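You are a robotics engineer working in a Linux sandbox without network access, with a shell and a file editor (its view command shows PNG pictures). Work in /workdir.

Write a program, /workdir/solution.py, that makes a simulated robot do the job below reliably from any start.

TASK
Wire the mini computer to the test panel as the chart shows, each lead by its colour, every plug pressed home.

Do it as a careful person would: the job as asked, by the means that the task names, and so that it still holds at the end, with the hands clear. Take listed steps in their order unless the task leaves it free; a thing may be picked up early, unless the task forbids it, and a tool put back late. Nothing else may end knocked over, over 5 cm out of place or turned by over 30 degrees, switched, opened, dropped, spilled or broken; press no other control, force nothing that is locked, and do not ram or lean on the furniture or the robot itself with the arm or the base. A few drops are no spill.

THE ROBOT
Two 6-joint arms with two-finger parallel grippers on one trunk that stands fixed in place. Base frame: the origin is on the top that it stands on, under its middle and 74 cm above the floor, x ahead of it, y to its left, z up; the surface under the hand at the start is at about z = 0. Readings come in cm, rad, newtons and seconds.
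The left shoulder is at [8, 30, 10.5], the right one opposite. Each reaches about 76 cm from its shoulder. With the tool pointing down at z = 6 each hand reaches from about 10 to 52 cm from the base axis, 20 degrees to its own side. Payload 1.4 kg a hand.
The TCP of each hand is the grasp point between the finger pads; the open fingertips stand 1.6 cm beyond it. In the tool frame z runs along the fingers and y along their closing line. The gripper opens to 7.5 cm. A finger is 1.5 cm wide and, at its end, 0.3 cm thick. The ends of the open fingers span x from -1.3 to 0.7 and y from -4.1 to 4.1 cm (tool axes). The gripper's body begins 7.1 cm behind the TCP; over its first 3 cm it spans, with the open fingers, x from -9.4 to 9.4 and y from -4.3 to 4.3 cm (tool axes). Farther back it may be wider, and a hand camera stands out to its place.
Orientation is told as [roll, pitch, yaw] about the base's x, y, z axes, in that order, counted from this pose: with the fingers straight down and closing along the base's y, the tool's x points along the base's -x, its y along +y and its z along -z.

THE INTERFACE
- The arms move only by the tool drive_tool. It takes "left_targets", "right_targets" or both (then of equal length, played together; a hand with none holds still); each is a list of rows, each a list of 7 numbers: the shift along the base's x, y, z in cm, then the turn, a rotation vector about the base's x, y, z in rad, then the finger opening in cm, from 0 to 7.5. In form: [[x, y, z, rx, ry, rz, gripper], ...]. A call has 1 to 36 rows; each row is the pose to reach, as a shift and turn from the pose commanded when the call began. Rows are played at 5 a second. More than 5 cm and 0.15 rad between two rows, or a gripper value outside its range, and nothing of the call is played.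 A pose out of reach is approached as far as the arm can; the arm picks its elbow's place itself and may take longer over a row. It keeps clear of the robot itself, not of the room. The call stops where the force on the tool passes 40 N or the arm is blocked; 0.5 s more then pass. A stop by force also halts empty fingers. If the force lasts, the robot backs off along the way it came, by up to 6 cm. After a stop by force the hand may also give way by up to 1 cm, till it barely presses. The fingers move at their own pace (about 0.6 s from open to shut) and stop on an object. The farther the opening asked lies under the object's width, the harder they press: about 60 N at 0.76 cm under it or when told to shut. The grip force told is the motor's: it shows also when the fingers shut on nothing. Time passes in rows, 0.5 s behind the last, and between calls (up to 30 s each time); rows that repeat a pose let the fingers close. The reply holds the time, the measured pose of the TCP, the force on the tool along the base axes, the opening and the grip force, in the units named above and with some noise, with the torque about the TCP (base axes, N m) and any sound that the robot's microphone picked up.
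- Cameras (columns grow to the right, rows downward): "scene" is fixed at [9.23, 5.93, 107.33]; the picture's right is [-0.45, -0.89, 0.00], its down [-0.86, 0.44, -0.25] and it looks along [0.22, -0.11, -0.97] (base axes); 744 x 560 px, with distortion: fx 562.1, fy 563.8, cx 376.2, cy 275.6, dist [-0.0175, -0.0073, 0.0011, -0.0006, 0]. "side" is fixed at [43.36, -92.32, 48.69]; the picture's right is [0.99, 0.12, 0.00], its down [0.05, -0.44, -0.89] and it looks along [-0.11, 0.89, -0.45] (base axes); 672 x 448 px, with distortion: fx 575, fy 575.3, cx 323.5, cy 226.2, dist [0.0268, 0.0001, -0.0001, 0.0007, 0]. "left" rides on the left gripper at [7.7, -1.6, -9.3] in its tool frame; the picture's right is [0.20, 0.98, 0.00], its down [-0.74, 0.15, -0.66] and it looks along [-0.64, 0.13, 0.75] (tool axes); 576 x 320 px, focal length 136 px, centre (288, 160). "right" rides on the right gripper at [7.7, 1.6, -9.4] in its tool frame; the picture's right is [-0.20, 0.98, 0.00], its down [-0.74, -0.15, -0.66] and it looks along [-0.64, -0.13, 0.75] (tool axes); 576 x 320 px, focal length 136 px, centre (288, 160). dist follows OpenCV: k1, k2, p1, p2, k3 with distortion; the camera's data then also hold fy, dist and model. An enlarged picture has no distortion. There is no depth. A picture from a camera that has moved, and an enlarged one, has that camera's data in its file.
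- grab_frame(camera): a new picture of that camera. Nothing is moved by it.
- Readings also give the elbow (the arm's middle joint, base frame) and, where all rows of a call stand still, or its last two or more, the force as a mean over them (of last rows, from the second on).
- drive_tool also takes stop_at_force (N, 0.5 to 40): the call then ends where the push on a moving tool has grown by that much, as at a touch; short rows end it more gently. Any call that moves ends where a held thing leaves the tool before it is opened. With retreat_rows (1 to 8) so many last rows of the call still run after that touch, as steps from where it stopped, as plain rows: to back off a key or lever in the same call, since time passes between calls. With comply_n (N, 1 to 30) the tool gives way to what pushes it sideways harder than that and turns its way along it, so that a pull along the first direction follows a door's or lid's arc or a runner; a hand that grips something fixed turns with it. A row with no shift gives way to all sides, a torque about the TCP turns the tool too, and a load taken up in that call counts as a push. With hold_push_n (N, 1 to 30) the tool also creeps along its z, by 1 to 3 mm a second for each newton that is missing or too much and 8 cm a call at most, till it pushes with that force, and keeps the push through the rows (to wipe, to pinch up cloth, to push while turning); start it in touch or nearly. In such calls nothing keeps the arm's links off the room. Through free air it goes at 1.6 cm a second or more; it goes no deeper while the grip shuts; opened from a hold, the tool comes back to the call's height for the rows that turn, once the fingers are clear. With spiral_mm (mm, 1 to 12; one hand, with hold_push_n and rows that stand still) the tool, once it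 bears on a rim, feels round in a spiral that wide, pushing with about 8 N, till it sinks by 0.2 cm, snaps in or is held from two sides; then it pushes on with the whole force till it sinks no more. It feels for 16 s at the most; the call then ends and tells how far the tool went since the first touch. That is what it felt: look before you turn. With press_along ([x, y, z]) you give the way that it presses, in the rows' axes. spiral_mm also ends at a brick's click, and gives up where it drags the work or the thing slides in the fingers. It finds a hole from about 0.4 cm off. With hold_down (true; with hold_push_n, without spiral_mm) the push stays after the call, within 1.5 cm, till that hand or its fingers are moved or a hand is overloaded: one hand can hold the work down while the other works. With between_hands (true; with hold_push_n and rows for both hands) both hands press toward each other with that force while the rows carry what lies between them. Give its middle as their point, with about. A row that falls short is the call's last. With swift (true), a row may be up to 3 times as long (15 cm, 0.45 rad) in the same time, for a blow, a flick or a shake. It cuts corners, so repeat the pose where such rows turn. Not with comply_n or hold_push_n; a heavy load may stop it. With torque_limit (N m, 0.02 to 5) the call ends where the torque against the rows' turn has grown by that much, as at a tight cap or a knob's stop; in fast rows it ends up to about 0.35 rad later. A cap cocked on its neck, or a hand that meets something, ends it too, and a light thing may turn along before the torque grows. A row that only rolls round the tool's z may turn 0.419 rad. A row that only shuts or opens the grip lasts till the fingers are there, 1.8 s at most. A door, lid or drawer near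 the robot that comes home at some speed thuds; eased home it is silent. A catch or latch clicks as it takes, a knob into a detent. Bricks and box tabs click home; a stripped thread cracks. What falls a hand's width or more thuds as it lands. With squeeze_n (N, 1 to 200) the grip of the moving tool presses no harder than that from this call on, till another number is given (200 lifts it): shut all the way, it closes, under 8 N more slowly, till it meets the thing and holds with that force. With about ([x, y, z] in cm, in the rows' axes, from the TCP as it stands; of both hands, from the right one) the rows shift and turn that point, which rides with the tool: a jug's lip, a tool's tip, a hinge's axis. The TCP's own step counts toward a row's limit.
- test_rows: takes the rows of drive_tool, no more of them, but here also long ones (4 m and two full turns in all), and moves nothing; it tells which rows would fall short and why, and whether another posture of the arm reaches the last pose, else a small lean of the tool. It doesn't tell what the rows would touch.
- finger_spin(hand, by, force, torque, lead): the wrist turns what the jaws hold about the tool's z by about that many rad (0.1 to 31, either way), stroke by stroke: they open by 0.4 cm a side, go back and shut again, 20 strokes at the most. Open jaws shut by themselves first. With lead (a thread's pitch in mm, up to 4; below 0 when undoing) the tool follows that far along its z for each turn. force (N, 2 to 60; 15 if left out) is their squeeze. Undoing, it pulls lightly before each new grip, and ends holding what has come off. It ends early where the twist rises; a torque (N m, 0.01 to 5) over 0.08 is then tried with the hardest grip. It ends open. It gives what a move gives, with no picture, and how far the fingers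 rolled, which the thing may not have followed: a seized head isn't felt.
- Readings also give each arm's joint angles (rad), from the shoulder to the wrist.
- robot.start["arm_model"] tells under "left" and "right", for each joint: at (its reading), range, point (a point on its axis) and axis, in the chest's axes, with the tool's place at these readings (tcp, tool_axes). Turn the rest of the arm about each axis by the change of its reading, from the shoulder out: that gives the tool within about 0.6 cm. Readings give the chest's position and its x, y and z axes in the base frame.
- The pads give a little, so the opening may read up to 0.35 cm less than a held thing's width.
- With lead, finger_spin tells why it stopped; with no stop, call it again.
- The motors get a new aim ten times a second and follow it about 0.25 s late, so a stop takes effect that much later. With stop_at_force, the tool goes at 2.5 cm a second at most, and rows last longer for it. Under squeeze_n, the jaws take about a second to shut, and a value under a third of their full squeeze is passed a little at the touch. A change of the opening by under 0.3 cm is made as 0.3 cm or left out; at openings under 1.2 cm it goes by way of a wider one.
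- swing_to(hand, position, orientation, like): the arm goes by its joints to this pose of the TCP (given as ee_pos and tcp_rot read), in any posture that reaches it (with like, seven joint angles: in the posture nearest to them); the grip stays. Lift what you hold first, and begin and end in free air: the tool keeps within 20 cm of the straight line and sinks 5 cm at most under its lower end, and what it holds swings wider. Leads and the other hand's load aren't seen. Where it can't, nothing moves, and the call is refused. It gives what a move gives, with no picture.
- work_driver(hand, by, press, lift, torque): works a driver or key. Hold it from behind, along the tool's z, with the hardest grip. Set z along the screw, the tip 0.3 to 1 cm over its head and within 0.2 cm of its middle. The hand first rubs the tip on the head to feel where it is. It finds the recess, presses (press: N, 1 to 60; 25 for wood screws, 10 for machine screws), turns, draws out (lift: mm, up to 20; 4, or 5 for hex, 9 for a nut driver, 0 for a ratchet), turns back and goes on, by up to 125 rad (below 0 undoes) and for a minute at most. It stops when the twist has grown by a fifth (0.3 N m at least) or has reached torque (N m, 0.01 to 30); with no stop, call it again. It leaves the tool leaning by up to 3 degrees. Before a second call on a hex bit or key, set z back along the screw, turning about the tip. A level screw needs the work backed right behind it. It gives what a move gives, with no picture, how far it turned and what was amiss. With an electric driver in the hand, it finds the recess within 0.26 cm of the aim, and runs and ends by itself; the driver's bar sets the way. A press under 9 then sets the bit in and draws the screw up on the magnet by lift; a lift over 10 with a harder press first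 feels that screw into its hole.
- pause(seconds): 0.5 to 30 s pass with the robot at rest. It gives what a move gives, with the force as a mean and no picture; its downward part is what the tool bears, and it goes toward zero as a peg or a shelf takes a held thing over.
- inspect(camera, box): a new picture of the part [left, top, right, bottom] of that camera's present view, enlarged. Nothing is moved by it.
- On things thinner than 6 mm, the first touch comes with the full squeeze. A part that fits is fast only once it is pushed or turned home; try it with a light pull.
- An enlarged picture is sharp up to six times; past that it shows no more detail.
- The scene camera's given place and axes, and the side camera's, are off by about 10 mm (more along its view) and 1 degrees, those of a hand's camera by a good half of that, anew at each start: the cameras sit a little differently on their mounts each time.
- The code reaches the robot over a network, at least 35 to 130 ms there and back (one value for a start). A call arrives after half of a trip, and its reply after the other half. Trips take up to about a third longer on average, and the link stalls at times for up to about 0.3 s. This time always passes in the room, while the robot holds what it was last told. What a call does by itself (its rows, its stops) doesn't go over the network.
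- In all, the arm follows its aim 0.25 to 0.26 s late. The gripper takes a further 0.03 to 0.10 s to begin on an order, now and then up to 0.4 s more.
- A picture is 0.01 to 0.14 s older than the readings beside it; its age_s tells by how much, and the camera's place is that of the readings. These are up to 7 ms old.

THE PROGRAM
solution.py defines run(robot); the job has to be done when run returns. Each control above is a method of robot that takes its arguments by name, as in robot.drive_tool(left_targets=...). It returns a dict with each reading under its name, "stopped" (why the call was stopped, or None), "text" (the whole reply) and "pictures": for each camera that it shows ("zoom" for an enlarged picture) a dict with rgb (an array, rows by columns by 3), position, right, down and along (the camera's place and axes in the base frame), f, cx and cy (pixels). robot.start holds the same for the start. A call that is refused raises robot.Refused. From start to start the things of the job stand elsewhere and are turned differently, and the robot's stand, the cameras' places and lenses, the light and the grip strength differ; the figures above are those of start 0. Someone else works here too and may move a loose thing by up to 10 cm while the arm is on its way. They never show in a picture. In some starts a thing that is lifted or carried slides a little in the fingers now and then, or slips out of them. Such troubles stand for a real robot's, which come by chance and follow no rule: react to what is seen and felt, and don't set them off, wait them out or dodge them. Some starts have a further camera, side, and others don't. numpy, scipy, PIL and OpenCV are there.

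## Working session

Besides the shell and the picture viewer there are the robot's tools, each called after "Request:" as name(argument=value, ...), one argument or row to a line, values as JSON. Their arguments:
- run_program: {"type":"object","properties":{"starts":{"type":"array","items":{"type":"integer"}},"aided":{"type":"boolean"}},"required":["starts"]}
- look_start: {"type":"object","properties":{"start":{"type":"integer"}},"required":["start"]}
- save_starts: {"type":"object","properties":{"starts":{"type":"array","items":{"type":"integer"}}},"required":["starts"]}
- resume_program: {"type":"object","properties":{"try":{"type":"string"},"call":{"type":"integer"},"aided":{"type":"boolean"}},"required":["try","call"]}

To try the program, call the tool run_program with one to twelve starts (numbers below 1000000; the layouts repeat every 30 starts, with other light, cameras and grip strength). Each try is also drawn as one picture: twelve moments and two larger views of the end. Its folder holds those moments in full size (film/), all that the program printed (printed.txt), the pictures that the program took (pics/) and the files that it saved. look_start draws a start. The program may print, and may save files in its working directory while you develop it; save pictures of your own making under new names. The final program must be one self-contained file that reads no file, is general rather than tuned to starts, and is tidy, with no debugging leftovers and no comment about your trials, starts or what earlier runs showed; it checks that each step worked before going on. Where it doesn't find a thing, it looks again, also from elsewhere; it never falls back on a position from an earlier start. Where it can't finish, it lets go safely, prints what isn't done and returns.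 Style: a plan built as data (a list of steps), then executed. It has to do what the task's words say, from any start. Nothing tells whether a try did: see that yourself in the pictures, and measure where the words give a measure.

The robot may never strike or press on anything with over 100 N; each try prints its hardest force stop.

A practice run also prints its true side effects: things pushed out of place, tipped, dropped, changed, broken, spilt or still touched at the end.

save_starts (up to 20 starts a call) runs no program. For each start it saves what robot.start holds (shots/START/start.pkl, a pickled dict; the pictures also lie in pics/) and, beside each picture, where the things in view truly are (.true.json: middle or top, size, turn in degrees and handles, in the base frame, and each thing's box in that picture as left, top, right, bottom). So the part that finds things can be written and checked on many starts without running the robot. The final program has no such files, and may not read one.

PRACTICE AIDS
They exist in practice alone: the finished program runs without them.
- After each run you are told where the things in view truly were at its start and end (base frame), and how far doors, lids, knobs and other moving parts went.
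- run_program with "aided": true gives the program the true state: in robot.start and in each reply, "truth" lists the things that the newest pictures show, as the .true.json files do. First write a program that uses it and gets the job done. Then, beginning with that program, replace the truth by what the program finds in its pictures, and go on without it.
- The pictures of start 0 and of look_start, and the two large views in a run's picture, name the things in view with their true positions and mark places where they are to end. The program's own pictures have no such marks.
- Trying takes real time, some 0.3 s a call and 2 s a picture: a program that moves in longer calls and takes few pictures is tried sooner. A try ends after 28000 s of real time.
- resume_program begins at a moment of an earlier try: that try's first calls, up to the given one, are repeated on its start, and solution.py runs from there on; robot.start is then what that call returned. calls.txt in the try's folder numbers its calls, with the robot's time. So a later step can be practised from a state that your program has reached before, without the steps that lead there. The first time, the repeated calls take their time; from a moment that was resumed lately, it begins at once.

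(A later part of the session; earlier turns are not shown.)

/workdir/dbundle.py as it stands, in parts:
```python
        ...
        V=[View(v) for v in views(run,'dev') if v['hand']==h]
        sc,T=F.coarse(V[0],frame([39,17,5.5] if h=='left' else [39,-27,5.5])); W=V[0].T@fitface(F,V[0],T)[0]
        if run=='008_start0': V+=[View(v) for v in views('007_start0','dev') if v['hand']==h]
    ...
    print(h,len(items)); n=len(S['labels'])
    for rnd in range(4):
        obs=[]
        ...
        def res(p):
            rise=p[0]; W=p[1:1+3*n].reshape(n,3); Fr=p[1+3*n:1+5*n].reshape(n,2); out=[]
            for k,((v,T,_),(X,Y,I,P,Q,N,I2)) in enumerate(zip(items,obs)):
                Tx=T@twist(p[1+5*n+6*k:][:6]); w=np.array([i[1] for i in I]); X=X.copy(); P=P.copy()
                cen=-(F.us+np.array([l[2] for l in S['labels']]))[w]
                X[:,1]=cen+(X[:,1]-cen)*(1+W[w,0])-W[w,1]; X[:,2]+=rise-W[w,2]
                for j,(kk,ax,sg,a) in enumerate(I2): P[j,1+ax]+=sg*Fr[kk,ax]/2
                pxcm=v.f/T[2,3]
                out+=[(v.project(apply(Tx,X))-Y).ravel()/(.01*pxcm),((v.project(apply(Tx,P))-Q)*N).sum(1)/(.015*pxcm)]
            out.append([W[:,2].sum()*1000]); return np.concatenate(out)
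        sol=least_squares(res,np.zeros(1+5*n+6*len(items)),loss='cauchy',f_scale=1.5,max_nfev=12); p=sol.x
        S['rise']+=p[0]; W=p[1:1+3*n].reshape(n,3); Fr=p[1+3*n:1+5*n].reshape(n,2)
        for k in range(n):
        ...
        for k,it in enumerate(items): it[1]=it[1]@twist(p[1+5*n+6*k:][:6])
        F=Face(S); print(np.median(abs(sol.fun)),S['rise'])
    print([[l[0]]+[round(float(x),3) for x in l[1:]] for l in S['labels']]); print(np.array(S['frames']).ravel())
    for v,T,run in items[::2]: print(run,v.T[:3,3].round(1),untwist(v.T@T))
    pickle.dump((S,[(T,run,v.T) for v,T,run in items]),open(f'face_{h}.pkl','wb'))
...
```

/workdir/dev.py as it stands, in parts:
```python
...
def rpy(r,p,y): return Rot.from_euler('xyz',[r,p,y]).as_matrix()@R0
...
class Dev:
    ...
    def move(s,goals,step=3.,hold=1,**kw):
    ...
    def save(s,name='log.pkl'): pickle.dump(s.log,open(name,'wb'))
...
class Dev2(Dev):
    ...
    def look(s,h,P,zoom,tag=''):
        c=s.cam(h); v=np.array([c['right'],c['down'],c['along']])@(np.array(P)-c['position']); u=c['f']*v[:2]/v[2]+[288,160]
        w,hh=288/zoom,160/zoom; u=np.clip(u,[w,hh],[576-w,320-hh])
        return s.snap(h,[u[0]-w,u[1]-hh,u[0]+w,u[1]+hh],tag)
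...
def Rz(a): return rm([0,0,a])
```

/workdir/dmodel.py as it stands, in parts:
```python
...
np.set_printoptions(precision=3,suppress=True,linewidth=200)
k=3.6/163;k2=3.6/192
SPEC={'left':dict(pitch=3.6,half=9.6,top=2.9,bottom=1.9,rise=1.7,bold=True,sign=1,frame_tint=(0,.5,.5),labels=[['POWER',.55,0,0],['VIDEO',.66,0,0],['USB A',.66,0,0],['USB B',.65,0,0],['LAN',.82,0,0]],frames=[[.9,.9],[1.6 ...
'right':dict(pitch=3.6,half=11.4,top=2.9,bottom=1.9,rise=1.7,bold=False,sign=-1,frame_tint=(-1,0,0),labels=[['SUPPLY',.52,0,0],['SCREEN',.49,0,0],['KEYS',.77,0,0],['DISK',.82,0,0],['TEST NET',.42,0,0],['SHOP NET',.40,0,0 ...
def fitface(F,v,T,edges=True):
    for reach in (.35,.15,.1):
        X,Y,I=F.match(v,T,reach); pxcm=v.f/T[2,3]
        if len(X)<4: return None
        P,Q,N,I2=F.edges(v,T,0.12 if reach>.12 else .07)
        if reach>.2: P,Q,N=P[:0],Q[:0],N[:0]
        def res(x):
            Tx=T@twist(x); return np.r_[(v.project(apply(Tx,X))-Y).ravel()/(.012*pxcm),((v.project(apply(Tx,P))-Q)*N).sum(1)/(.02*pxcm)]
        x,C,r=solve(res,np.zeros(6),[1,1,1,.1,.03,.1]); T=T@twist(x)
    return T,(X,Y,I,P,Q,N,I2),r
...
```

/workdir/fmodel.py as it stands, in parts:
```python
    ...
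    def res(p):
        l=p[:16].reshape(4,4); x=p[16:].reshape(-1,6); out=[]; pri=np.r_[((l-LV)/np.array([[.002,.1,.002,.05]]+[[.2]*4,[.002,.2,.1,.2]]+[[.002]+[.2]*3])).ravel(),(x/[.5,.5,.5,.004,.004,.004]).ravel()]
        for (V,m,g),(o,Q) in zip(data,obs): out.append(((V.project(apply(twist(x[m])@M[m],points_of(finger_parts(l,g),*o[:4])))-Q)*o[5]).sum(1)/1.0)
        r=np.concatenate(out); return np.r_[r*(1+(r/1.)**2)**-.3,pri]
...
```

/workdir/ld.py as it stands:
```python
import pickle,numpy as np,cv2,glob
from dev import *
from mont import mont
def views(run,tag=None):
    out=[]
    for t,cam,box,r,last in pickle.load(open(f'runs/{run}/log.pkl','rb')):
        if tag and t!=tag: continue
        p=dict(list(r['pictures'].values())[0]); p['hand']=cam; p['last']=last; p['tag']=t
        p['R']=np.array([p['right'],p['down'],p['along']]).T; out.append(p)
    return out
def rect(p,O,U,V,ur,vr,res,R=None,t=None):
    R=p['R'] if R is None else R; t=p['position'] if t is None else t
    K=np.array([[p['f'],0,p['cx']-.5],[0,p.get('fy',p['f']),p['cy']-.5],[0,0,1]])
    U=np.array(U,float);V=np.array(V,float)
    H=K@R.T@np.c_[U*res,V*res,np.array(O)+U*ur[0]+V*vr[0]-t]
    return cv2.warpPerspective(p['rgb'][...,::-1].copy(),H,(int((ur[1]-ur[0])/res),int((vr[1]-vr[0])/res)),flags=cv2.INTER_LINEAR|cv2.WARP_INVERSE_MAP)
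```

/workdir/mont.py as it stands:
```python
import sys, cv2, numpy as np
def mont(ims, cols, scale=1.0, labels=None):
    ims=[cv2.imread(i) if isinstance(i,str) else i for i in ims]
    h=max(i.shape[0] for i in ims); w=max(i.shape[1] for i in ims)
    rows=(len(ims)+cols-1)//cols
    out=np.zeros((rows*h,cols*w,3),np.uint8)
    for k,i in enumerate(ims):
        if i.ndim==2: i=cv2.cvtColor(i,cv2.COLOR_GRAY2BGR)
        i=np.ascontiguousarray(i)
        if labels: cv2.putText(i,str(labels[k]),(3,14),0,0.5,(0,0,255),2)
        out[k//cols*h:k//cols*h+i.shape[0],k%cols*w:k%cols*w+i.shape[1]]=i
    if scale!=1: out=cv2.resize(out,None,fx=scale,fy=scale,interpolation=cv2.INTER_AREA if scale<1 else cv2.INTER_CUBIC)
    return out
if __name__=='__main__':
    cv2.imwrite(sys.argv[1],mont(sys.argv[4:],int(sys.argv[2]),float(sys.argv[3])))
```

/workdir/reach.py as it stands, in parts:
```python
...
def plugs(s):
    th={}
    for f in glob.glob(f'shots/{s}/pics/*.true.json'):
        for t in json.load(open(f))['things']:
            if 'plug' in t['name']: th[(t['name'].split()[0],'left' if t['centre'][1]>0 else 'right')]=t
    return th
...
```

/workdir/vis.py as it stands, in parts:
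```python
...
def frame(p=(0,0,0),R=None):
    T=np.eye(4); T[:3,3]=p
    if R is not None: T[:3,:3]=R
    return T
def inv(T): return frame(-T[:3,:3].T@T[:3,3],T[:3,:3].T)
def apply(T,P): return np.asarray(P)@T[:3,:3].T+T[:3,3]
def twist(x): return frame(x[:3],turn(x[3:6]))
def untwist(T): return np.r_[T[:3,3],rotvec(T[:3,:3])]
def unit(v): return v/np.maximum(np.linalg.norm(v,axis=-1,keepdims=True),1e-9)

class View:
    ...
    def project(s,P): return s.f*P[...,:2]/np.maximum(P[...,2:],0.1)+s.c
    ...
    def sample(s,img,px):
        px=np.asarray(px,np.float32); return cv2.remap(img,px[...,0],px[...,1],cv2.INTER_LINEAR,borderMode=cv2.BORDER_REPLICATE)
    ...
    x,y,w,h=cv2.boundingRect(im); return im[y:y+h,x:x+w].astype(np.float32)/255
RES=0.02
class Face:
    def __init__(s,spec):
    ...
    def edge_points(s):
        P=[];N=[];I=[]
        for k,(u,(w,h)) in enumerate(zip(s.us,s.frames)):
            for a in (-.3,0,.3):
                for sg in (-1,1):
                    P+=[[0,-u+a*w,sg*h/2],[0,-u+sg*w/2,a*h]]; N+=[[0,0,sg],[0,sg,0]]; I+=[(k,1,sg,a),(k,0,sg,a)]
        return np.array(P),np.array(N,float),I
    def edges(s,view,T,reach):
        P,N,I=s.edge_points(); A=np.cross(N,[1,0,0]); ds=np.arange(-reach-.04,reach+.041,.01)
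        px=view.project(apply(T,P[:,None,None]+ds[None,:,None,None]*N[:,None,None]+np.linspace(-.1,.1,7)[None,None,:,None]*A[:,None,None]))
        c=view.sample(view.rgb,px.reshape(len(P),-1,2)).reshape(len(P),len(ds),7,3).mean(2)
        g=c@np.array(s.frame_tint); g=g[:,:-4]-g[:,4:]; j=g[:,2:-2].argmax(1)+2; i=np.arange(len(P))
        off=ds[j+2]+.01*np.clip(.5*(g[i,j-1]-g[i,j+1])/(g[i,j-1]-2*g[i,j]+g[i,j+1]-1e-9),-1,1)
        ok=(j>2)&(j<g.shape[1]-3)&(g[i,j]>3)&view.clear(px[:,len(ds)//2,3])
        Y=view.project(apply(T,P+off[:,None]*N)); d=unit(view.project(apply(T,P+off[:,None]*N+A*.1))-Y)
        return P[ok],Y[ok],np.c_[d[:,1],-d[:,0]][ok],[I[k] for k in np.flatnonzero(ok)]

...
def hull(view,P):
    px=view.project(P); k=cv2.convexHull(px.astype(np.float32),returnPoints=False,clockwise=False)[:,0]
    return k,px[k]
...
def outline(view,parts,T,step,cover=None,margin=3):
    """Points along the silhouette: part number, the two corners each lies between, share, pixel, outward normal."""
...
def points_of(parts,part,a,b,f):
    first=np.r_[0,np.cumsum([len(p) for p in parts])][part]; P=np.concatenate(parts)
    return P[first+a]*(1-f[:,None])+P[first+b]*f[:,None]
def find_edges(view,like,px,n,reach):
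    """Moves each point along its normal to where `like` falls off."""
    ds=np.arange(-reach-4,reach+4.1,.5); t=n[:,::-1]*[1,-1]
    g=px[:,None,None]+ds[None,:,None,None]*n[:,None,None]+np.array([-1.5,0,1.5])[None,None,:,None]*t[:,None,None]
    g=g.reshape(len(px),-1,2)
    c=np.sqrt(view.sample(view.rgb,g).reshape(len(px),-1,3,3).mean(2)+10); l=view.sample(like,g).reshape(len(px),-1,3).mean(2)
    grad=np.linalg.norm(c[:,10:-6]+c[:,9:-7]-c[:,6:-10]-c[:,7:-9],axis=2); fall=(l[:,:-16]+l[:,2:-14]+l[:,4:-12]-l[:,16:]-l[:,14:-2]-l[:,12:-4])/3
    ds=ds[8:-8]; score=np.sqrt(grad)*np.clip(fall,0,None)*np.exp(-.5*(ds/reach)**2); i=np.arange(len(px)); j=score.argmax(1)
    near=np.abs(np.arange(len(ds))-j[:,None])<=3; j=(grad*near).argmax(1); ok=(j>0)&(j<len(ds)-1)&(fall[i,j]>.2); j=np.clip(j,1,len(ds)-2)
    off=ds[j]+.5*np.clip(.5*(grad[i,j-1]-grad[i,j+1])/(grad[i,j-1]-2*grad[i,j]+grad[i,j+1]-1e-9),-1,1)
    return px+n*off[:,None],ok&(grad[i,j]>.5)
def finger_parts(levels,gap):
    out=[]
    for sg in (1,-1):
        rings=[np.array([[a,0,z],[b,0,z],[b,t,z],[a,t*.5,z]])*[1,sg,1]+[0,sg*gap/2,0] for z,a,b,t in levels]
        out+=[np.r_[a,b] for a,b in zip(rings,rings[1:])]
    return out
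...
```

View /workdir/v/a.png

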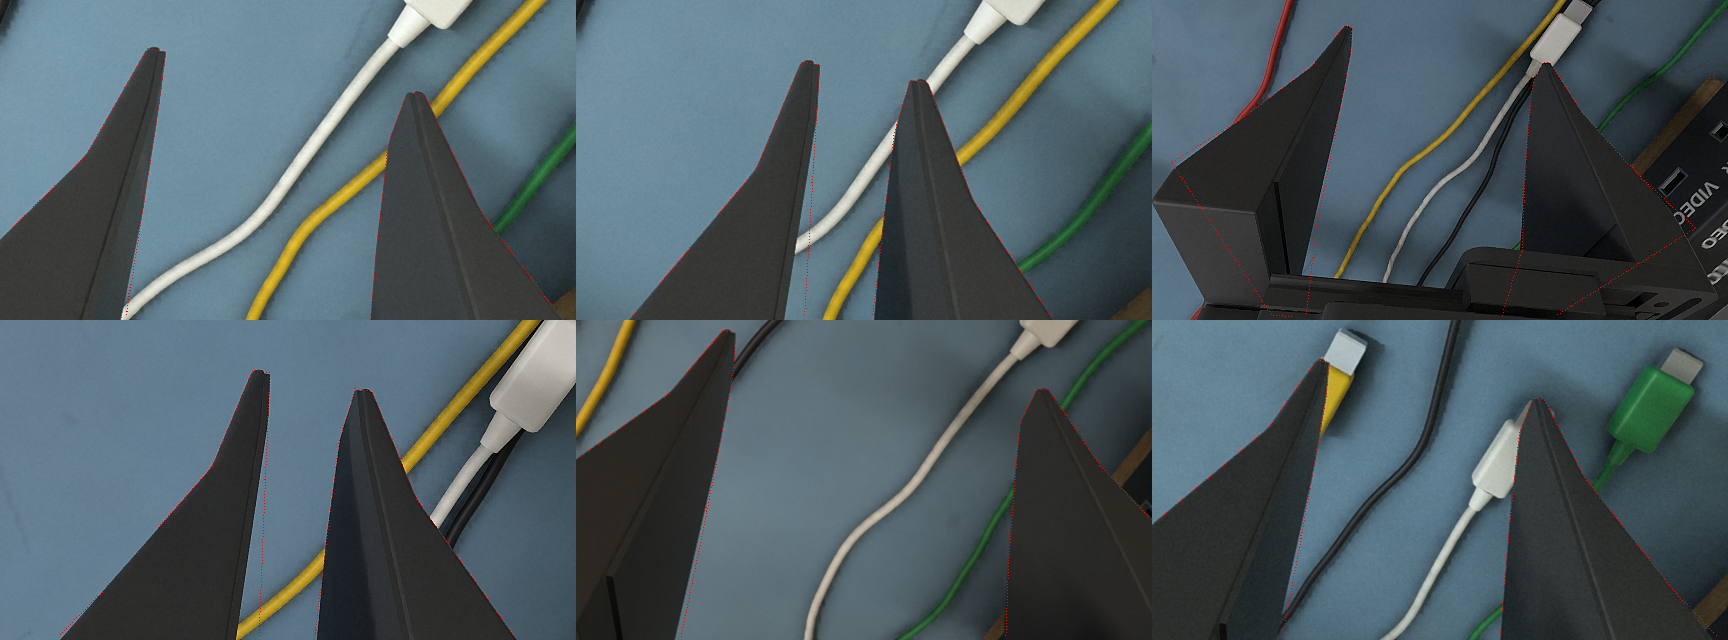

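```bash
cd /workdir; python3 - <<'E'
import re
s=open('vis.py').read()
s=s.replace("np.array([[a,0,z],[b,0,z],[b,t,z],[a,t*.5,z]])*[1,sg,1]+[0,sg*gap/2,0] for z,a,b,t in levels","np.array([[a,i,z],[b,i,z],[b,t,z],[a,(t+i)*.5,z]])*[1,sg,1]+[0,sg*gap/2,0] for z,a,b,i,t in levels")
s+='''
_B=unit(np.array([[i,j,k] for i in range(5) for j in range(5) for k in range(5) if max(i,j,k)==4 and (i+j+k)%2==0],float))
_S=np.array([[i,j,k] for i in(-1,1) for j in(-1,1) for k in(-1,1)],float)
def ring(x,r): a=np.arange(32)*np.pi/16; return np.c_[np.full(32,x),r*np.cos(a),r*np.sin(a)]
def plug_parts(d,round_tip):
    L,w,h,r,tl,tw,th,bl,r0,r1=d
    body=((np.array([L,w,h])/2-r+_B*r)[None]*_S[:,None]).reshape(-1,3)+[-L/2,0,0]
    tip=np.r_[ring(0,tw/2),ring(tl,tw/2)] if round_tip else _S*[tl/2,tw/2,th/2]+[tl/2,0,0]
    return [body,tip,np.r_[ring(-L,r0),ring(-L-bl,r1)]]
def likeness(view,colour):
    """How much each pixel looks like a plug of this colour, and how little like the mat."""
    g=cv2.GaussianBlur(view.rgb,(0,0),.8)+6; px=g[::4,::4].reshape(-1,3); blue=(px[:,2]-px[:,0])/px.sum(1)
    mat=np.median(px[(blue>np.percentile(blue,55))],0); R,G,B=np.log(g/mat).transpose(2,0,1)
    off=np.clip((R-B)/.35,0,1)
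    own={'red':(R-G-.2)/.8,'green':(G-(R+B)/2-.1)/.5,'yellow':((R+G)/2-B-.4)/.8,'white':np.minimum((R+.05)/.4,(R-B)/.3),'black':(-B-.35)/.6}[colour]
    return np.clip(own,0,1),off
def plug_edges(view,likes,parts,T,reach,step=4):
    behind=apply(inv(T),[0,0,0])[0]<0
    cable=np.r_[parts[2][32:],parts[2][32:]-[1.5,0,0]]
    o=outline(view,parts+[cable],T,step,[[2,3] if behind else [1,2],[0],[0,3],[]]); keep=o[0]<3
    o=[a[keep] for a in o]; Q=o[4].copy(); ok=np.zeros(len(Q),bool)
    for like,m in ((likes[0],o[0]!=1),(likes[1],o[0]==1)):
        if m.any(): Q[m],ok[m]=find_edges(view,like,o[4][m],o[5][m],reach)
    return o,Q,ok
def mask_fingers(view,T,levels,gap):
    m=np.zeros((view.h,view.w),np.uint8)
    for P in finger_parts(levels,gap): cv2.fillConvexPoly(m,np.round(hull(view,apply(T,P))[1]).astype(np.int32),1)
    view.hidden=cv2.dilate(m,np.ones((9,9),np.uint8)).astype(np.float32)
'''
open('vis.py','w').write(s)
s=open('fmodel.py').read()
s=re.sub(r'LV=.*','LV=np.array([[1.6,-.55,.6,0,.29],[-1.1,-2.7,.61,.1,.77],[-3.7,-5,.61,.2,1.85],[-5.3,-8,.65,.25,2.5]])',s,count=1)
s=s.replace("[[.002,.1,.002,.05]]","[[.002,.1,.002,.05,.05]]").replace("[[.2]*4,[.002,.2,.1,.2]]+[[.002]+[.2]*3]","[[.2]*5,[.002,.2,.1,.2,.2]]+[[.002]+[.2]*4]").replace(":16].reshape(4,4)",":20].reshape(4,5)").replace("[16:]","[20:]")
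s+="pickle.dump((L,X,M),open('fing.pkl','wb'))\n"
open('fmodel.py','w').write(s)
E
python3 fmodel.py | tail -12
cat > solution.py <<'E'
import sys,os,io; sys.path.insert(0,'/workdir')
import numpy as np
from dev import *
def run(robot):
    sys.stdout=open('out.txt','w')
    d=Dev2(robot); A=np.array; H=('left','right'); S={'left':1,'right':-1}
    d.move({k:(A([33,S[k]*30,16.]),rpy(0,0,0),7.5) for k in H})
    T={t['name'].split()[0]:t for t in robot.start['truth'] if 'plug' in t['name'] and t['centre'][1]<0}
    h='right'
    for c in T:
        P=A(T[c]['centre']); y=np.radians(T[c]['yaw']+90-360*(T[c]['yaw']>0))
        for pit,yaw,back,up in [(0.45,0.0,-1,4),(0,-0.3,-5,4),(0.45,y+.15,0,4),(0.0,y+.5,-3,3)]:
            if P[0]<25 and yaw>-0.5: yaw=-0.6;pit=0.1
            R=rpy(0,-pit,yaw); d.move({h:(P+[-back*np.cos(yaw),-back*np.sin(yaw),up],R,7.5)}); d.last=robot.pause(seconds=.5)
            d.look(h,P,3.5,c)
    d.save()
E
```

```text
0.2377908522430332 9016
[[1.6, -0.61, 0.6, -0.01, 0.29], [-1.06, -2.94, 0.59, 0.07, 0.77], [-3.7, -5.29, 0.61, 0.26, 1.86], [-5.3, -8.0, 0.65, 0.25, 2.5]]
[[-0.317  0.183 -0.453  0.003  0.001  0.003]
 [-0.767  0.086 -0.828  0.004 -0.002  0.005]
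 [ 0.008  0.21   0.263  0.014 -0.005 -0.003]
 [ 0.077 -0.459 -0.301  0.004 -0.002  0.003]
 [ 0.205 -0.268  0.885 -0.008  0.003  0.004]
 [ 0.18   0.111  0.323  0.003  0.003 -0.008]
 [ 0.488 -0.46   0.134 -0.004  0.011  0.007]
 [-0.106 -0.253 -0.128 -0.    -0.001 -0.006]
 [-0.222 -0.188 -0.016 -0.009 -0.001  0.004]
 [ 0.481 -0.138  0.012  0.001  0.009  0.003]]
```

Request:
run_program(
  starts=[0],
  aided=true,
)

```text
start 0: the program ran to its end; ended at 65 s after 61 calls; force stops 0; side effects: none; picture: runs/010_start0/film.png
truly, at the start (base frame, cm): black test lead middle [31.4, -11.6, 0.3]; black lead plug middle [27.5, 20.1, 0.6], turned 0.0 degrees; black lead plug middle [35.6, -43.4, 0.6], turned -173.0 degrees; green test lead middle [29.7, -3.6, 0.3]; green lead plug middle [33.8, 28.4, 0.6], turned -5.0 degrees; green lead plug middle [26.5, -35.6, 0.6], turned 174.0 degrees; red test lead middle [16.7, -7.5, 0.2]; red lead plug middle [14.5, 24.8, 0.5], turned 4.0 degrees; red lead plug middle [19.0, -39.9, 0.5], turned -176.0 degrees; white test lead middle [33.6, -1.3, 0.3]; white lead plug middle [29.3, 30.7, 0.5], turned 3.0 degrees; white lead plug middle [37.9, -33.3, 0.5], turned -172.0 degrees; yellow test lead middle [22.2, -9.9, 0.3]; yellow lead plug middle [21.7, 22.6, 0.6], turned 1.0 degrees; yellow lead plug middle [22.7, -42.4, 0.6], turned -179.0 degrees; spacer middle [20.8, -52.3, 1.7], turned -90.0 degrees
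truly, at the end (base frame, cm): black test lead middle [31.4, -11.6, 0.3]; black lead plug middle [27.5, 20.1, 0.6], turned 0.0 degrees; black lead plug middle [35.6, -43.4, 0.6], turned -173.0 degrees; green test lead middle [29.7, -3.6, 0.3]; green lead plug middle [33.8, 28.4, 0.6], turned -5.0 degrees; green lead plug middle [26.5, -35.6, 0.6], turned 174.0 degrees; red test lead middle [16.7, -7.5, 0.2]; red lead plug middle [14.5, 24.8, 0.5], turned 4.0 degrees; red lead plug middle [19.0, -39.9, 0.5], turned -176.0 degrees; white test lead middle [33.6, -1.3, 0.3]; white lead plug middle [29.3, 30.7, 0.5], turned 3.0 degrees; white lead plug middle [37.9, -33.3, 0.5], turned -172.0 degrees; yellow test lead middle [22.2, -9.9, 0.3]; yellow lead plug middle [21.7, 22.6, 0.6], turned 1.0 degrees; yellow lead plug middle [22.7, -42.4, 0.6], turned -179.0 degrees; thumb nut middle [25.2, -52.3, 1.6], turned 180.0 degrees
```

```bash
cd /workdir; cat > pmodel.py <<'E'
from ld import *; from vis import *; from reach import plugs
from scipy.optimize import least_squares
np.set_printoptions(precision=3,suppress=True,linewidth=200)
LF,XF,MF=pickle.load(open('fing.pkl','rb'))
D={'black':[3,1.2,1.2,.2,.9,.55,.55,1.2,.42,.28],'green':[3,2,1.1,.2,.9,1.4,.45,1.2,.42,.28],'white':[2.9,1.6,1.,.2,1.2,1.2,.45,1.2,.42,.28],'yellow':[3,1.4,1.2,.2,1.2,1.16,.8,1.2,.42,.28]}; D['red']=D['white']
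TH=plugs(0); items={c:[] for c in D}
side=views('006_start0'); 
for v in views('010_start0')+[dict(v,tag=v['tag'].split()[0]) for v in side if 'side' in v['tag']]+[dict(v,tag='white') for v in side[5:7]]:
    c=v['tag']; h=v['hand']; V=View(v); m=0 if h=='left' else 1
    mask_fingers(V,twist(XF[m])@MF[m],LF,v['last'][h+'_finger_gap']); V.likes=likeness(V,c); t=TH[(c,h)]
    parts=plug_parts(D[c],c=='black'); W=frame(t['centre'],Rz(np.radians(t['yaw']+90)))@frame([1.5,0,0]); T0=twist(XF[m])@inv(V.T)@W
    def score(T):
        o=outline(V,parts,T,8,[[2],[0],[0]]); k=o[0]!=1
        return np.sum(V.sample(V.likes[0],(o[4]-o[5]*6)[k][None])-V.sample(V.likes[0],(o[4]+o[5]*6)[k][None])) if k.any() else 0
    T=max((T0@frame([a,b,0]) for a in np.arange(-1.8,1.9,.2) for b in np.arange(-1.8,1.9,.2)),key=score)
    items[c].append([V,T,T.copy()])
items['white']+=[i+['red'] for i in items.pop('red')]; ims=[]
for c,its in items.items():
    d=np.array(D[c],float)
    for reach in (12,10,8,6,4,3,2,2,2):
        parts=plug_parts(d,c=='black'); obs=[]
        for it in its:
            o,Q,ok=plug_edges(it[0],it[0].likes,parts,it[1],reach); obs.append(([a[ok] for a in o],Q[ok]))
        def res(p):
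            pa=plug_parts(p[:10],c=='black'); out=[]; pri=[(p[:10]-D[c])/np.array([.1,.001,.05,.05,.1,.05,.05,.1,.05,.05])*(1 if reach<8 else 20)]
            for k,(it,(o,Q)) in enumerate(zip(its,obs)):
                T=it[1]@twist(p[10+6*k:][:6]); out.append(((it[0].project(apply(T,points_of(pa,*o[:4])))-Q)*o[5]).sum(1)/.7); pri.append(untwist(inv(it[2])@T)/[2,2,2,.03,.03,.1])
            r=np.concatenate(out); return np.r_[r*(1+(r/1.5)**2)**-.35,np.concatenate(pri)]
        sol=least_squares(res,np.r_[d,np.zeros(6*len(its))],max_nfev=10); d=sol.x[:10]
        for k,it in enumerate(its): it[1]=it[1]@twist(sol.x[10+6*k:][:6])
    print(c,d,np.median(abs(sol.fun))*.7,'total',d[0]+d[4]+d[7])
    for it in its[:4]:
        V=it[0]; W=V.T@it[1]; print('   ',W[:3,3],np.degrees(Rotation.from_matrix(W[:3,:3]).as_euler('xyz')).round(1))
        im=V.rgb[...,::-1].astype(np.uint8).copy(); o,Q,ok=plug_edges(V,V.likes,plug_parts(d,c=='black'),it[1],2,2)
        for p in o[4]: im[int(round(p[1])),int(round(p[0]))]=(255,0,255)
        cx,cy=np.clip(o[4].mean(0).astype(int),[120,90],[456,230]); ims.append(im[cy-90:cy+90,cx-120:cx+120])
cv2.imwrite('v/a.png',mont(ims,4,1.6))
E
time python3 pmodel.py
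```

```text
black [3.259 1.2   1.231 0.22  0.993 0.564 0.55  1.191 0.421 0.262] 0.14961107785249225 total 5.443364178045616
    [ 35.769 -46.03    0.407] [  0.6   1.4 -83.1]
    [ 34.624 -44.5     3.961] [ -2.8  -1.3 -84.9]
    [ 35.368 -45.069   0.331] [  1.3   2.7 -83.4]
    [ 35.503 -45.22    0.579] [  5.3   1.1 -83.9]
green [3.164 2.    1.111 0.258 0.912 1.437 0.438 1.169 0.428 0.251] 0.20222190468421197 total 5.244745757113116
    [ 26.022 -37.748   0.638] [  1.6   2.4 -95.6]
    [ 25.689 -37.568   0.557] [  2.    3.  -97.4]
    [ 25.771 -36.217   0.471] [  0.5   2.1 -97.5]
    [ 25.795 -36.865   1.122] [  0.9   3.7 -97.6]
white [3.13  1.6   1.017 0.264 1.103 1.206 0.428 1.018 0.432 0.274] 0.1632300291805075 total 5.251775224764984
    [ 37.41  -35.097   0.879] [  1.3   2.1 -82.4]
    [ 37.671 -35.218   1.247] [ -0.5   1.3 -84.9]
    [ 37.321 -33.935   0.792] [  0.8   2.9 -83.9]
    [ 37.617 -34.713   1.423] [  0.6   3.2 -84.1]
yellow [2.992 1.4   1.178 0.256 1.173 1.123 0.794 1.128 0.415 0.247] 0.10242214480206893 total 5.29243927777263
    [ 21.924 -43.704   1.721] [  0.6   1.2 -90.2]
    [ 22.098 -43.727   1.691] [  1.7   0.9 -90.2]
    [ 22.391 -42.459   1.352] [  1.5   2.1 -89.5]
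    [ 22.104 -43.367   1.879] [  1.7   1.4 -90.6]
real	0m23.567s
user	0m39.243s
sys	0m0.241s
```

View /workdir/v/a.png

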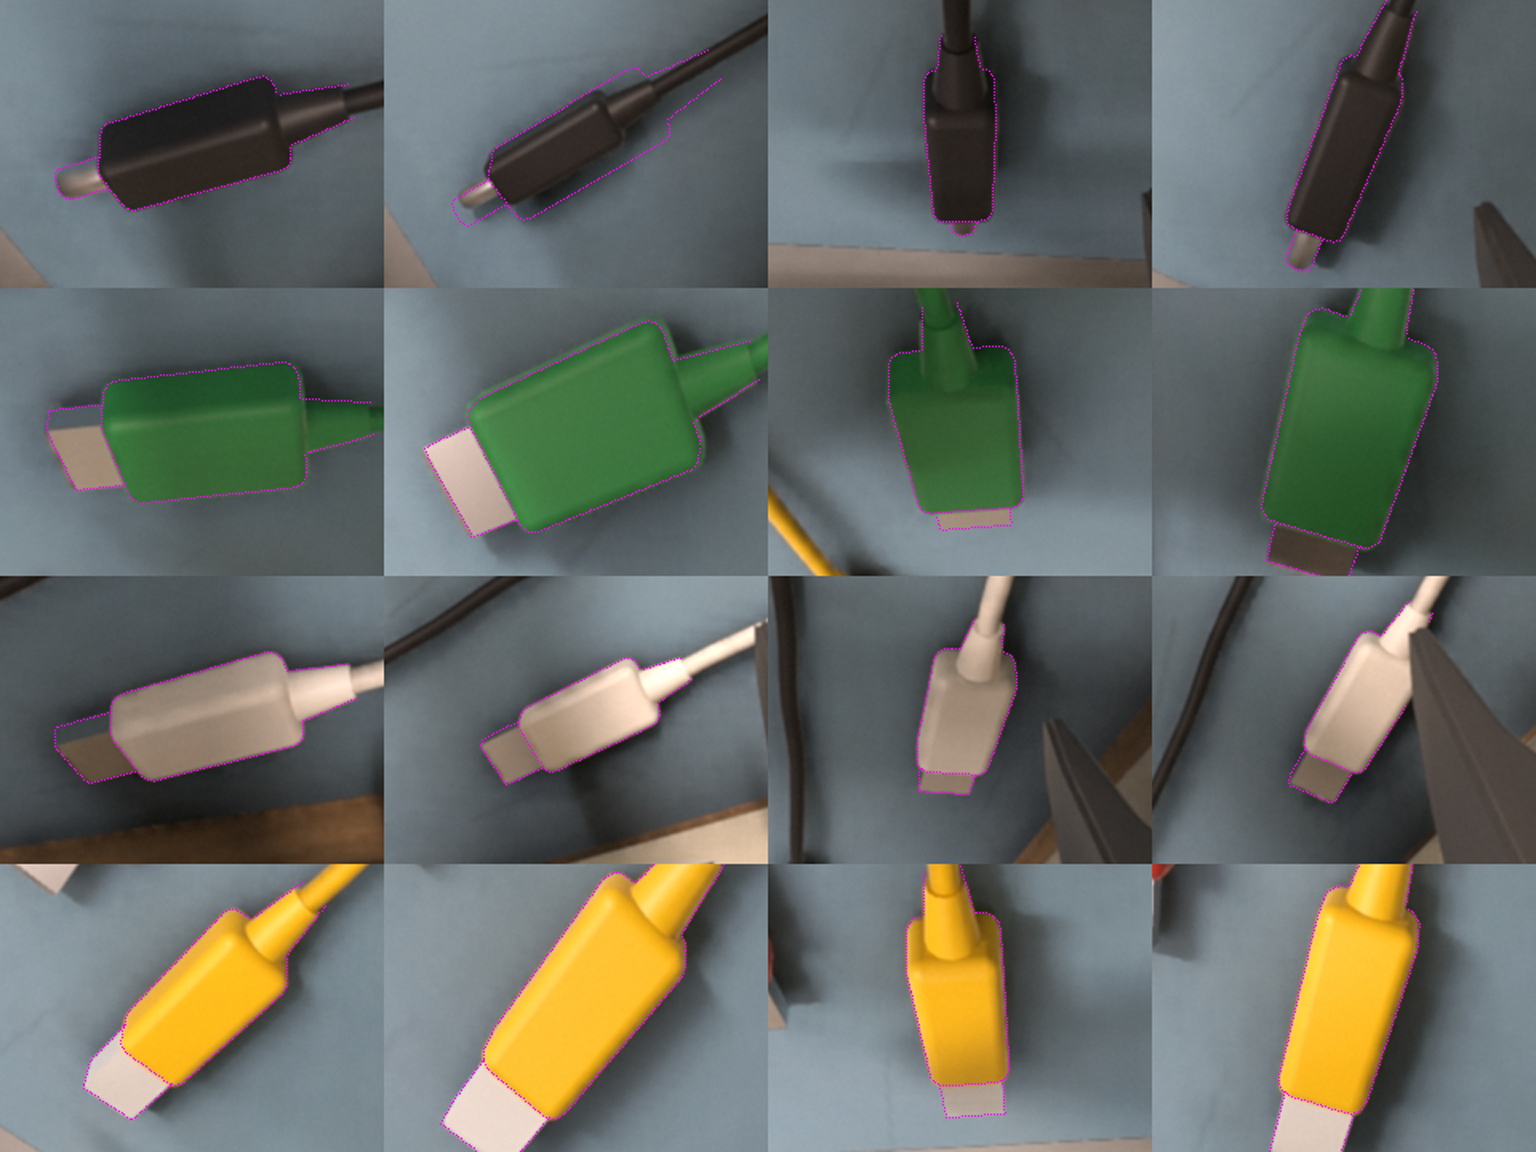

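```bash
cd /workdir; python3 - <<'E'
s=open('vis.py').read()
s=s.replace("c=np.sqrt(view.sample(view.rgb,g).reshape(len(px),-1,3,3).mean(2)+10);","c=view.sample((view.rgb+3)**GAMMA[0],g).reshape(len(px),-1,3,3).mean(2); c=c/(c.mean((1,2),keepdims=True)**(1-.5/GAMMA[0]))/(2*GAMMA[0]);")
s=s.replace("RES=0.02","RES=0.02\nGAMMA=[1.]")
open('vis.py','w').write(s)
s=open('pmodel.py').read()
a=s.index("for c,its in items.items()")
s=s[:a].replace("[3,1.2","[3.1,1.2").replace("[3,2,","[3.1,2,").replace("[2.9,1.6,1.,.2,1.2","[3.1,1.6,1.,.2,1.1").replace("[3,1.4","[3.1,1.4").replace("1.2,.42,.28","1.1,.42,.26")+'''
for c,its in items.items():
  d=np.array(D[c],float)
  if c=='black': its.pop(1)
  for gam,reaches in ((1,(12,10,8,6,4,3,2)),(.5,(2,2)),(1,(2,2)),(2.2,(2,2))):
    GAMMA[0]=gam
    for reach in reaches:
        parts=plug_parts(d,c=='black'); obs=[]
        for it in its:
            o,Q,ok=plug_edges(it[0],it[0].likes,parts,it[1],reach); obs.append(([a[ok] for a in o],Q[ok]))
        def res(p):
            pa=plug_parts(p[:10],c=='black'); out=[]; pri=[(p[:10]-D[c])/np.array([.001,.001,.001,.05,.1,.05,.05,.1,.05,.05])*(1 if reach<8 else 20),p[-1:]/(1 if reach<4 else .01)]
            for k,(it,(o,Q)) in enumerate(zip(its,obs)):
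                T=it[1]@twist(p[10+6*k:][:6]); out.append((((it[0].project(apply(T,points_of(pa,*o[:4])))-Q)*o[5]).sum(1)+p[-1])/.7); pri.append(untwist(inv(it[2])@T)/[2,2,2,.03,.03,.1])
            r=np.concatenate(out); return np.r_[r*(1+(r/1.5)**2)**-.35,np.concatenate(pri)]
        sol=least_squares(res,np.r_[d,np.zeros(6*len(its)),0],max_nfev=10); d=sol.x[:10]
        for k,it in enumerate(its): it[1]=it[1]@twist(sol.x[10+6*k:][:6])
    if len(reaches)==2: print(c,gam,d[3:].round(2),'res %.3f bias %.2f'%(np.median(abs(sol.fun))*.7,sol.x[-1]),np.round([(it[0].T@it[1])[2,3] for it in its],2))
'''
open('pmodel2.py','w').write(s)
E
time python3 pmodel2.py
```

```text
black 0.5 [0.26 0.91 0.59 0.55 1.1  0.41 0.27] res 0.089 bias -1.25 [1.15 0.96 1.59 1.08]
black 1 [0.26 0.91 0.59 0.55 1.1  0.41 0.27] res 0.098 bias -1.20 [1.16 1.   1.6  1.07]
black 2.2 [0.26 0.91 0.58 0.55 1.11 0.41 0.27] res 0.105 bias -1.08 [1.19 1.04 1.61 1.1 ]
green 0.5 [0.25 0.88 1.45 0.44 1.11 0.45 0.28] res 0.180 bias -1.19 [1.01 1.04 0.85 1.48 1.13]
green 1 [0.25 0.89 1.45 0.41 1.11 0.47 0.27] res 0.185 bias -1.25 [1.1  1.06 0.87 1.5  1.14]
green 2.2 [0.27 0.89 1.42 0.39 1.14 0.44 0.27] res 0.195 bias -0.66 [1.1  1.   0.81 1.5  1.09]
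white 0.5 [0.27 1.09 1.21 0.41 0.98 0.43 0.28] res 0.161 bias -0.21 [1.   1.48 0.92 1.64 0.97 0.95 0.17 1.22 1.19 0.84 1.3 ]
white 1 [0.27 1.08 1.19 0.42 0.98 0.43 0.28] res 0.147 bias -0.27 [1.01 1.47 0.91 1.61 0.99 0.96 0.15 1.28 1.27 0.94 1.4 ]
white 2.2 [0.28 1.07 1.21 0.41 0.95 0.42 0.29] res 0.131 bias -0.84 [1.07 1.58 1.01 1.7  1.08 1.05 0.25 1.44 1.38 1.11 1.54]
yellow 0.5 [0.25 1.22 1.12 0.81 1.03 0.41 0.25] res 0.099 bias 1.07 [1.02 1.08 0.89 1.26 0.84]
yellow 1 [0.24 1.23 1.11 0.82 1.03 0.41 0.25] res 0.068 bias 1.58 [0.9  1.03 0.8  1.21 0.78]
yellow 2.2 [0.24 1.21 1.11 0.83 1.1  0.41 0.25] res 0.083 bias 1.06 [0.91 1.11 0.89 1.29 0.83]
real	0m28.490s
user	0m50.275s
sys	0m0.167s
```

```bash
cd /workdir; python3 - <<'E'
s=open('vis.py').read()
s=s.replace("c=view.sample((view.rgb+3)**GAMMA[0],g).reshape(len(px),-1,3,3).mean(2); c=c/(c.mean((1,2),keepdims=True)**(1-.5/GAMMA[0]))/(2*GAMMA[0]);","c=view.sample(view.rgb,g).reshape(len(px),-1,3,3).mean(2); c=c/np.sqrt(c.mean((1,2),keepdims=True)+3)/2;").replace("\nGAMMA=[1.]","")
s=s.replace("""                    P+=[[0,-u+a*w,sg*h/2],[0,-u+sg*w/2,a*h]]; N+=[[0,0,sg],[0,sg,0]]; I+=[(k,1,sg,a),(k,0,sg,a)]
""","""                    P+=[[0,-u+sg*w/2,a*h]]; N+=[[0,sg,0]]; I+=[(k,0,sg,a)]
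                    if sg>0 or s.sign<0: P+=[[0,-u+a*w,sg*h/2]]; N+=[[0,0,sg]]; I+=[(k,1,sg,a)]
        for u in np.arange(-s.half+2,s.half-1.9,.6): P+=[[.1,u,-s.bottom]]; N+=[[0,0,-1]]; I+=[(-1,1,-1,0)]
""")
s=s.replace("g=c@np.array(s.frame_tint);","g=np.where(np.array([i[0]<0 for i in I])[:,None],c@np.array(s.foot_tint),c@np.array(s.frame_tint));")
open('vis.py','w').write(s)
s=open('dmodel.py').read()
a=s.index("k=3.6/163"); b=s.index("def fitface")
s=s[:a]+'''FR=[[1.0,1.0],[1.86,.9],[1.66,.9],[1.66,.9],[1.62,1.26]]
SPEC={'left':dict(pitch=4,half=10.6,top=3.3,bottom=1.95,rise=1.89,bold=True,sign=1,frame_tint=(0,.5,.5),foot_tint=(-1,0,0),labels=[['POWER',.587,0,0],['VIDEO',.714,-.02,0],['USB A',.723,0,0],['USB B',.709,0,0],['LAN',.907,0,0]],frames=list(FR)),
'right':dict(pitch=4,half=12.6,top=3.3,bottom=1.95,rise=1.92,bold=False,sign=-1,frame_tint=(-1,0,0),foot_tint=(0,.5,.5),labels=[['SUPPLY',.571,0,0],['SCREEN',.531,0,0],['KEYS',.838,0,0],['DISK',.883,0,0],['TEST NET',.462,0,0],['SHOP NET',.432,0,0]],frames=FR+FR[-1:])}
'''+s[b:]
open('dmodel.py','w').write(s)
s=open('dbundle.py').read()
s=s.replace("[39,17,5.5] if h=='left' else [39,-27,5.5]","[40,16,4.5] if h=='left' else [40,-29,4.5]")
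s=s.replace("P[j,1+ax]+=sg*Fr[kk,ax]/2","P[j,1+ax]+=sg*Fr[kk,ax]/2 if kk>=0 else -p[-1]").replace("out.append([W[:,2].sum()*1000])","out.append(np.r_[W[:,2].sum()*1000,Fr[:,1]*(1000 if h=='left' else 1)])").replace("6*len(items))","6*len(items)+1)").replace("S['rise']+=p[0];","S['rise']+=p[0]; S['bottom']+=p[-1];").replace("S['rise'])","S['rise'],S['bottom'])").replace("items[::2]","items[::3]").replace("range(4)","range(3)")
open('dbundle.py','w').write(s)
E
python3 dbundle.py 2>&1 | grep -v Warn
```

```text
left 24
0.28353835205992095 1.8798303516162551 2.0621096631288007
0.2655625855704958 1.8798934060763086 2.1597325074995677
0.27347127778690283 1.8789755057471638 2.1602778163133065
[['POWER', 0.587, 0.004, -0.003], ['VIDEO', 0.715, -0.026, -0.005], ['USB A', 0.723, 0.006, 0.001], ['USB B', 0.71, -0.002, -0.001], ['LAN', 0.906, -0.011, 0.009]]
[1.028 1.    1.887 0.9   1.689 0.9   1.688 0.9   1.647 1.26 ]
008_start0 [24.7 15.2 17.6] [40.319 15.343  4.603  0.025  0.001  0.013]
008_start0 [26.8 19.3 15.9] [40.266 15.091  4.425  0.022  0.008  0.01 ]
008_start0 [26.5 11.6 15.6] [40.238 15.068  4.714  0.024  0.001  0.006]
008_start0 [22.2 14.5  7.2] [40.33  14.973  4.432  0.019 -0.007  0.011]
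008_start0 [27.7 14.3 15.9] [40.253 15.123  4.678  0.022  0.003  0.009]
008_start2 [24.9 15.4 17.5] [40.62  15.11   4.136 -0.04   0.027  0.039]
008_start2 [26.9 19.4 15.7] [40.849 14.977  4.383 -0.043  0.026  0.035]
008_start2 [26.7 11.6 15.5] [40.468 14.928  4.062 -0.04   0.03   0.032]
right 21
0.4489699585462916 1.9207060861388752 2.0540689780368715
0.39371647212547906 1.9199186377391984 2.123728576626079
0.3842858491114157 1.9200534051272011 2.128852839328606
[['SUPPLY', 0.572, -0.015, 0.015], ['SCREEN', 0.531, -0.028, 0.005], ['KEYS', 0.838, 0.024, -0.003], ['DISK', 0.882, 0.002, -0.008], ['TEST NET', 0.461, -0.008, -0.003], ['SHOP NET', 0.433, -0.012, -0.005]]
[0.992 1.002 1.856 0.905 1.658 0.906 1.661 0.911 1.607 1.258 1.589 1.227]
008_start0 [ 26.9 -23.4  17.5] [ 39.685 -30.277   4.745   0.052  -0.018  -0.015]
008_start0 [ 28.3 -19.6  15.6] [ 39.61  -30.226   4.495   0.05   -0.013  -0.011]
008_start0 [ 29.  -27.3  15.5] [ 39.833 -30.39    4.988   0.048  -0.024  -0.011]
008_start0 [ 25.  -29.6   7.9] [ 39.911 -30.812   4.901   0.046  -0.003   0.007]
008_start0 [ 23.4 -20.5  25.5] [ 39.515 -29.866   4.531   0.055  -0.005  -0.018]
008_start2 [ 28.2 -19.8  15.6] [ 40.192 -29.453   4.617   0.013  -0.065  -0.013]
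008_start2 [ 29.1 -27.4  15.3] [ 40.35  -29.971   4.695  -0.002  -0.063  -0.014]
```

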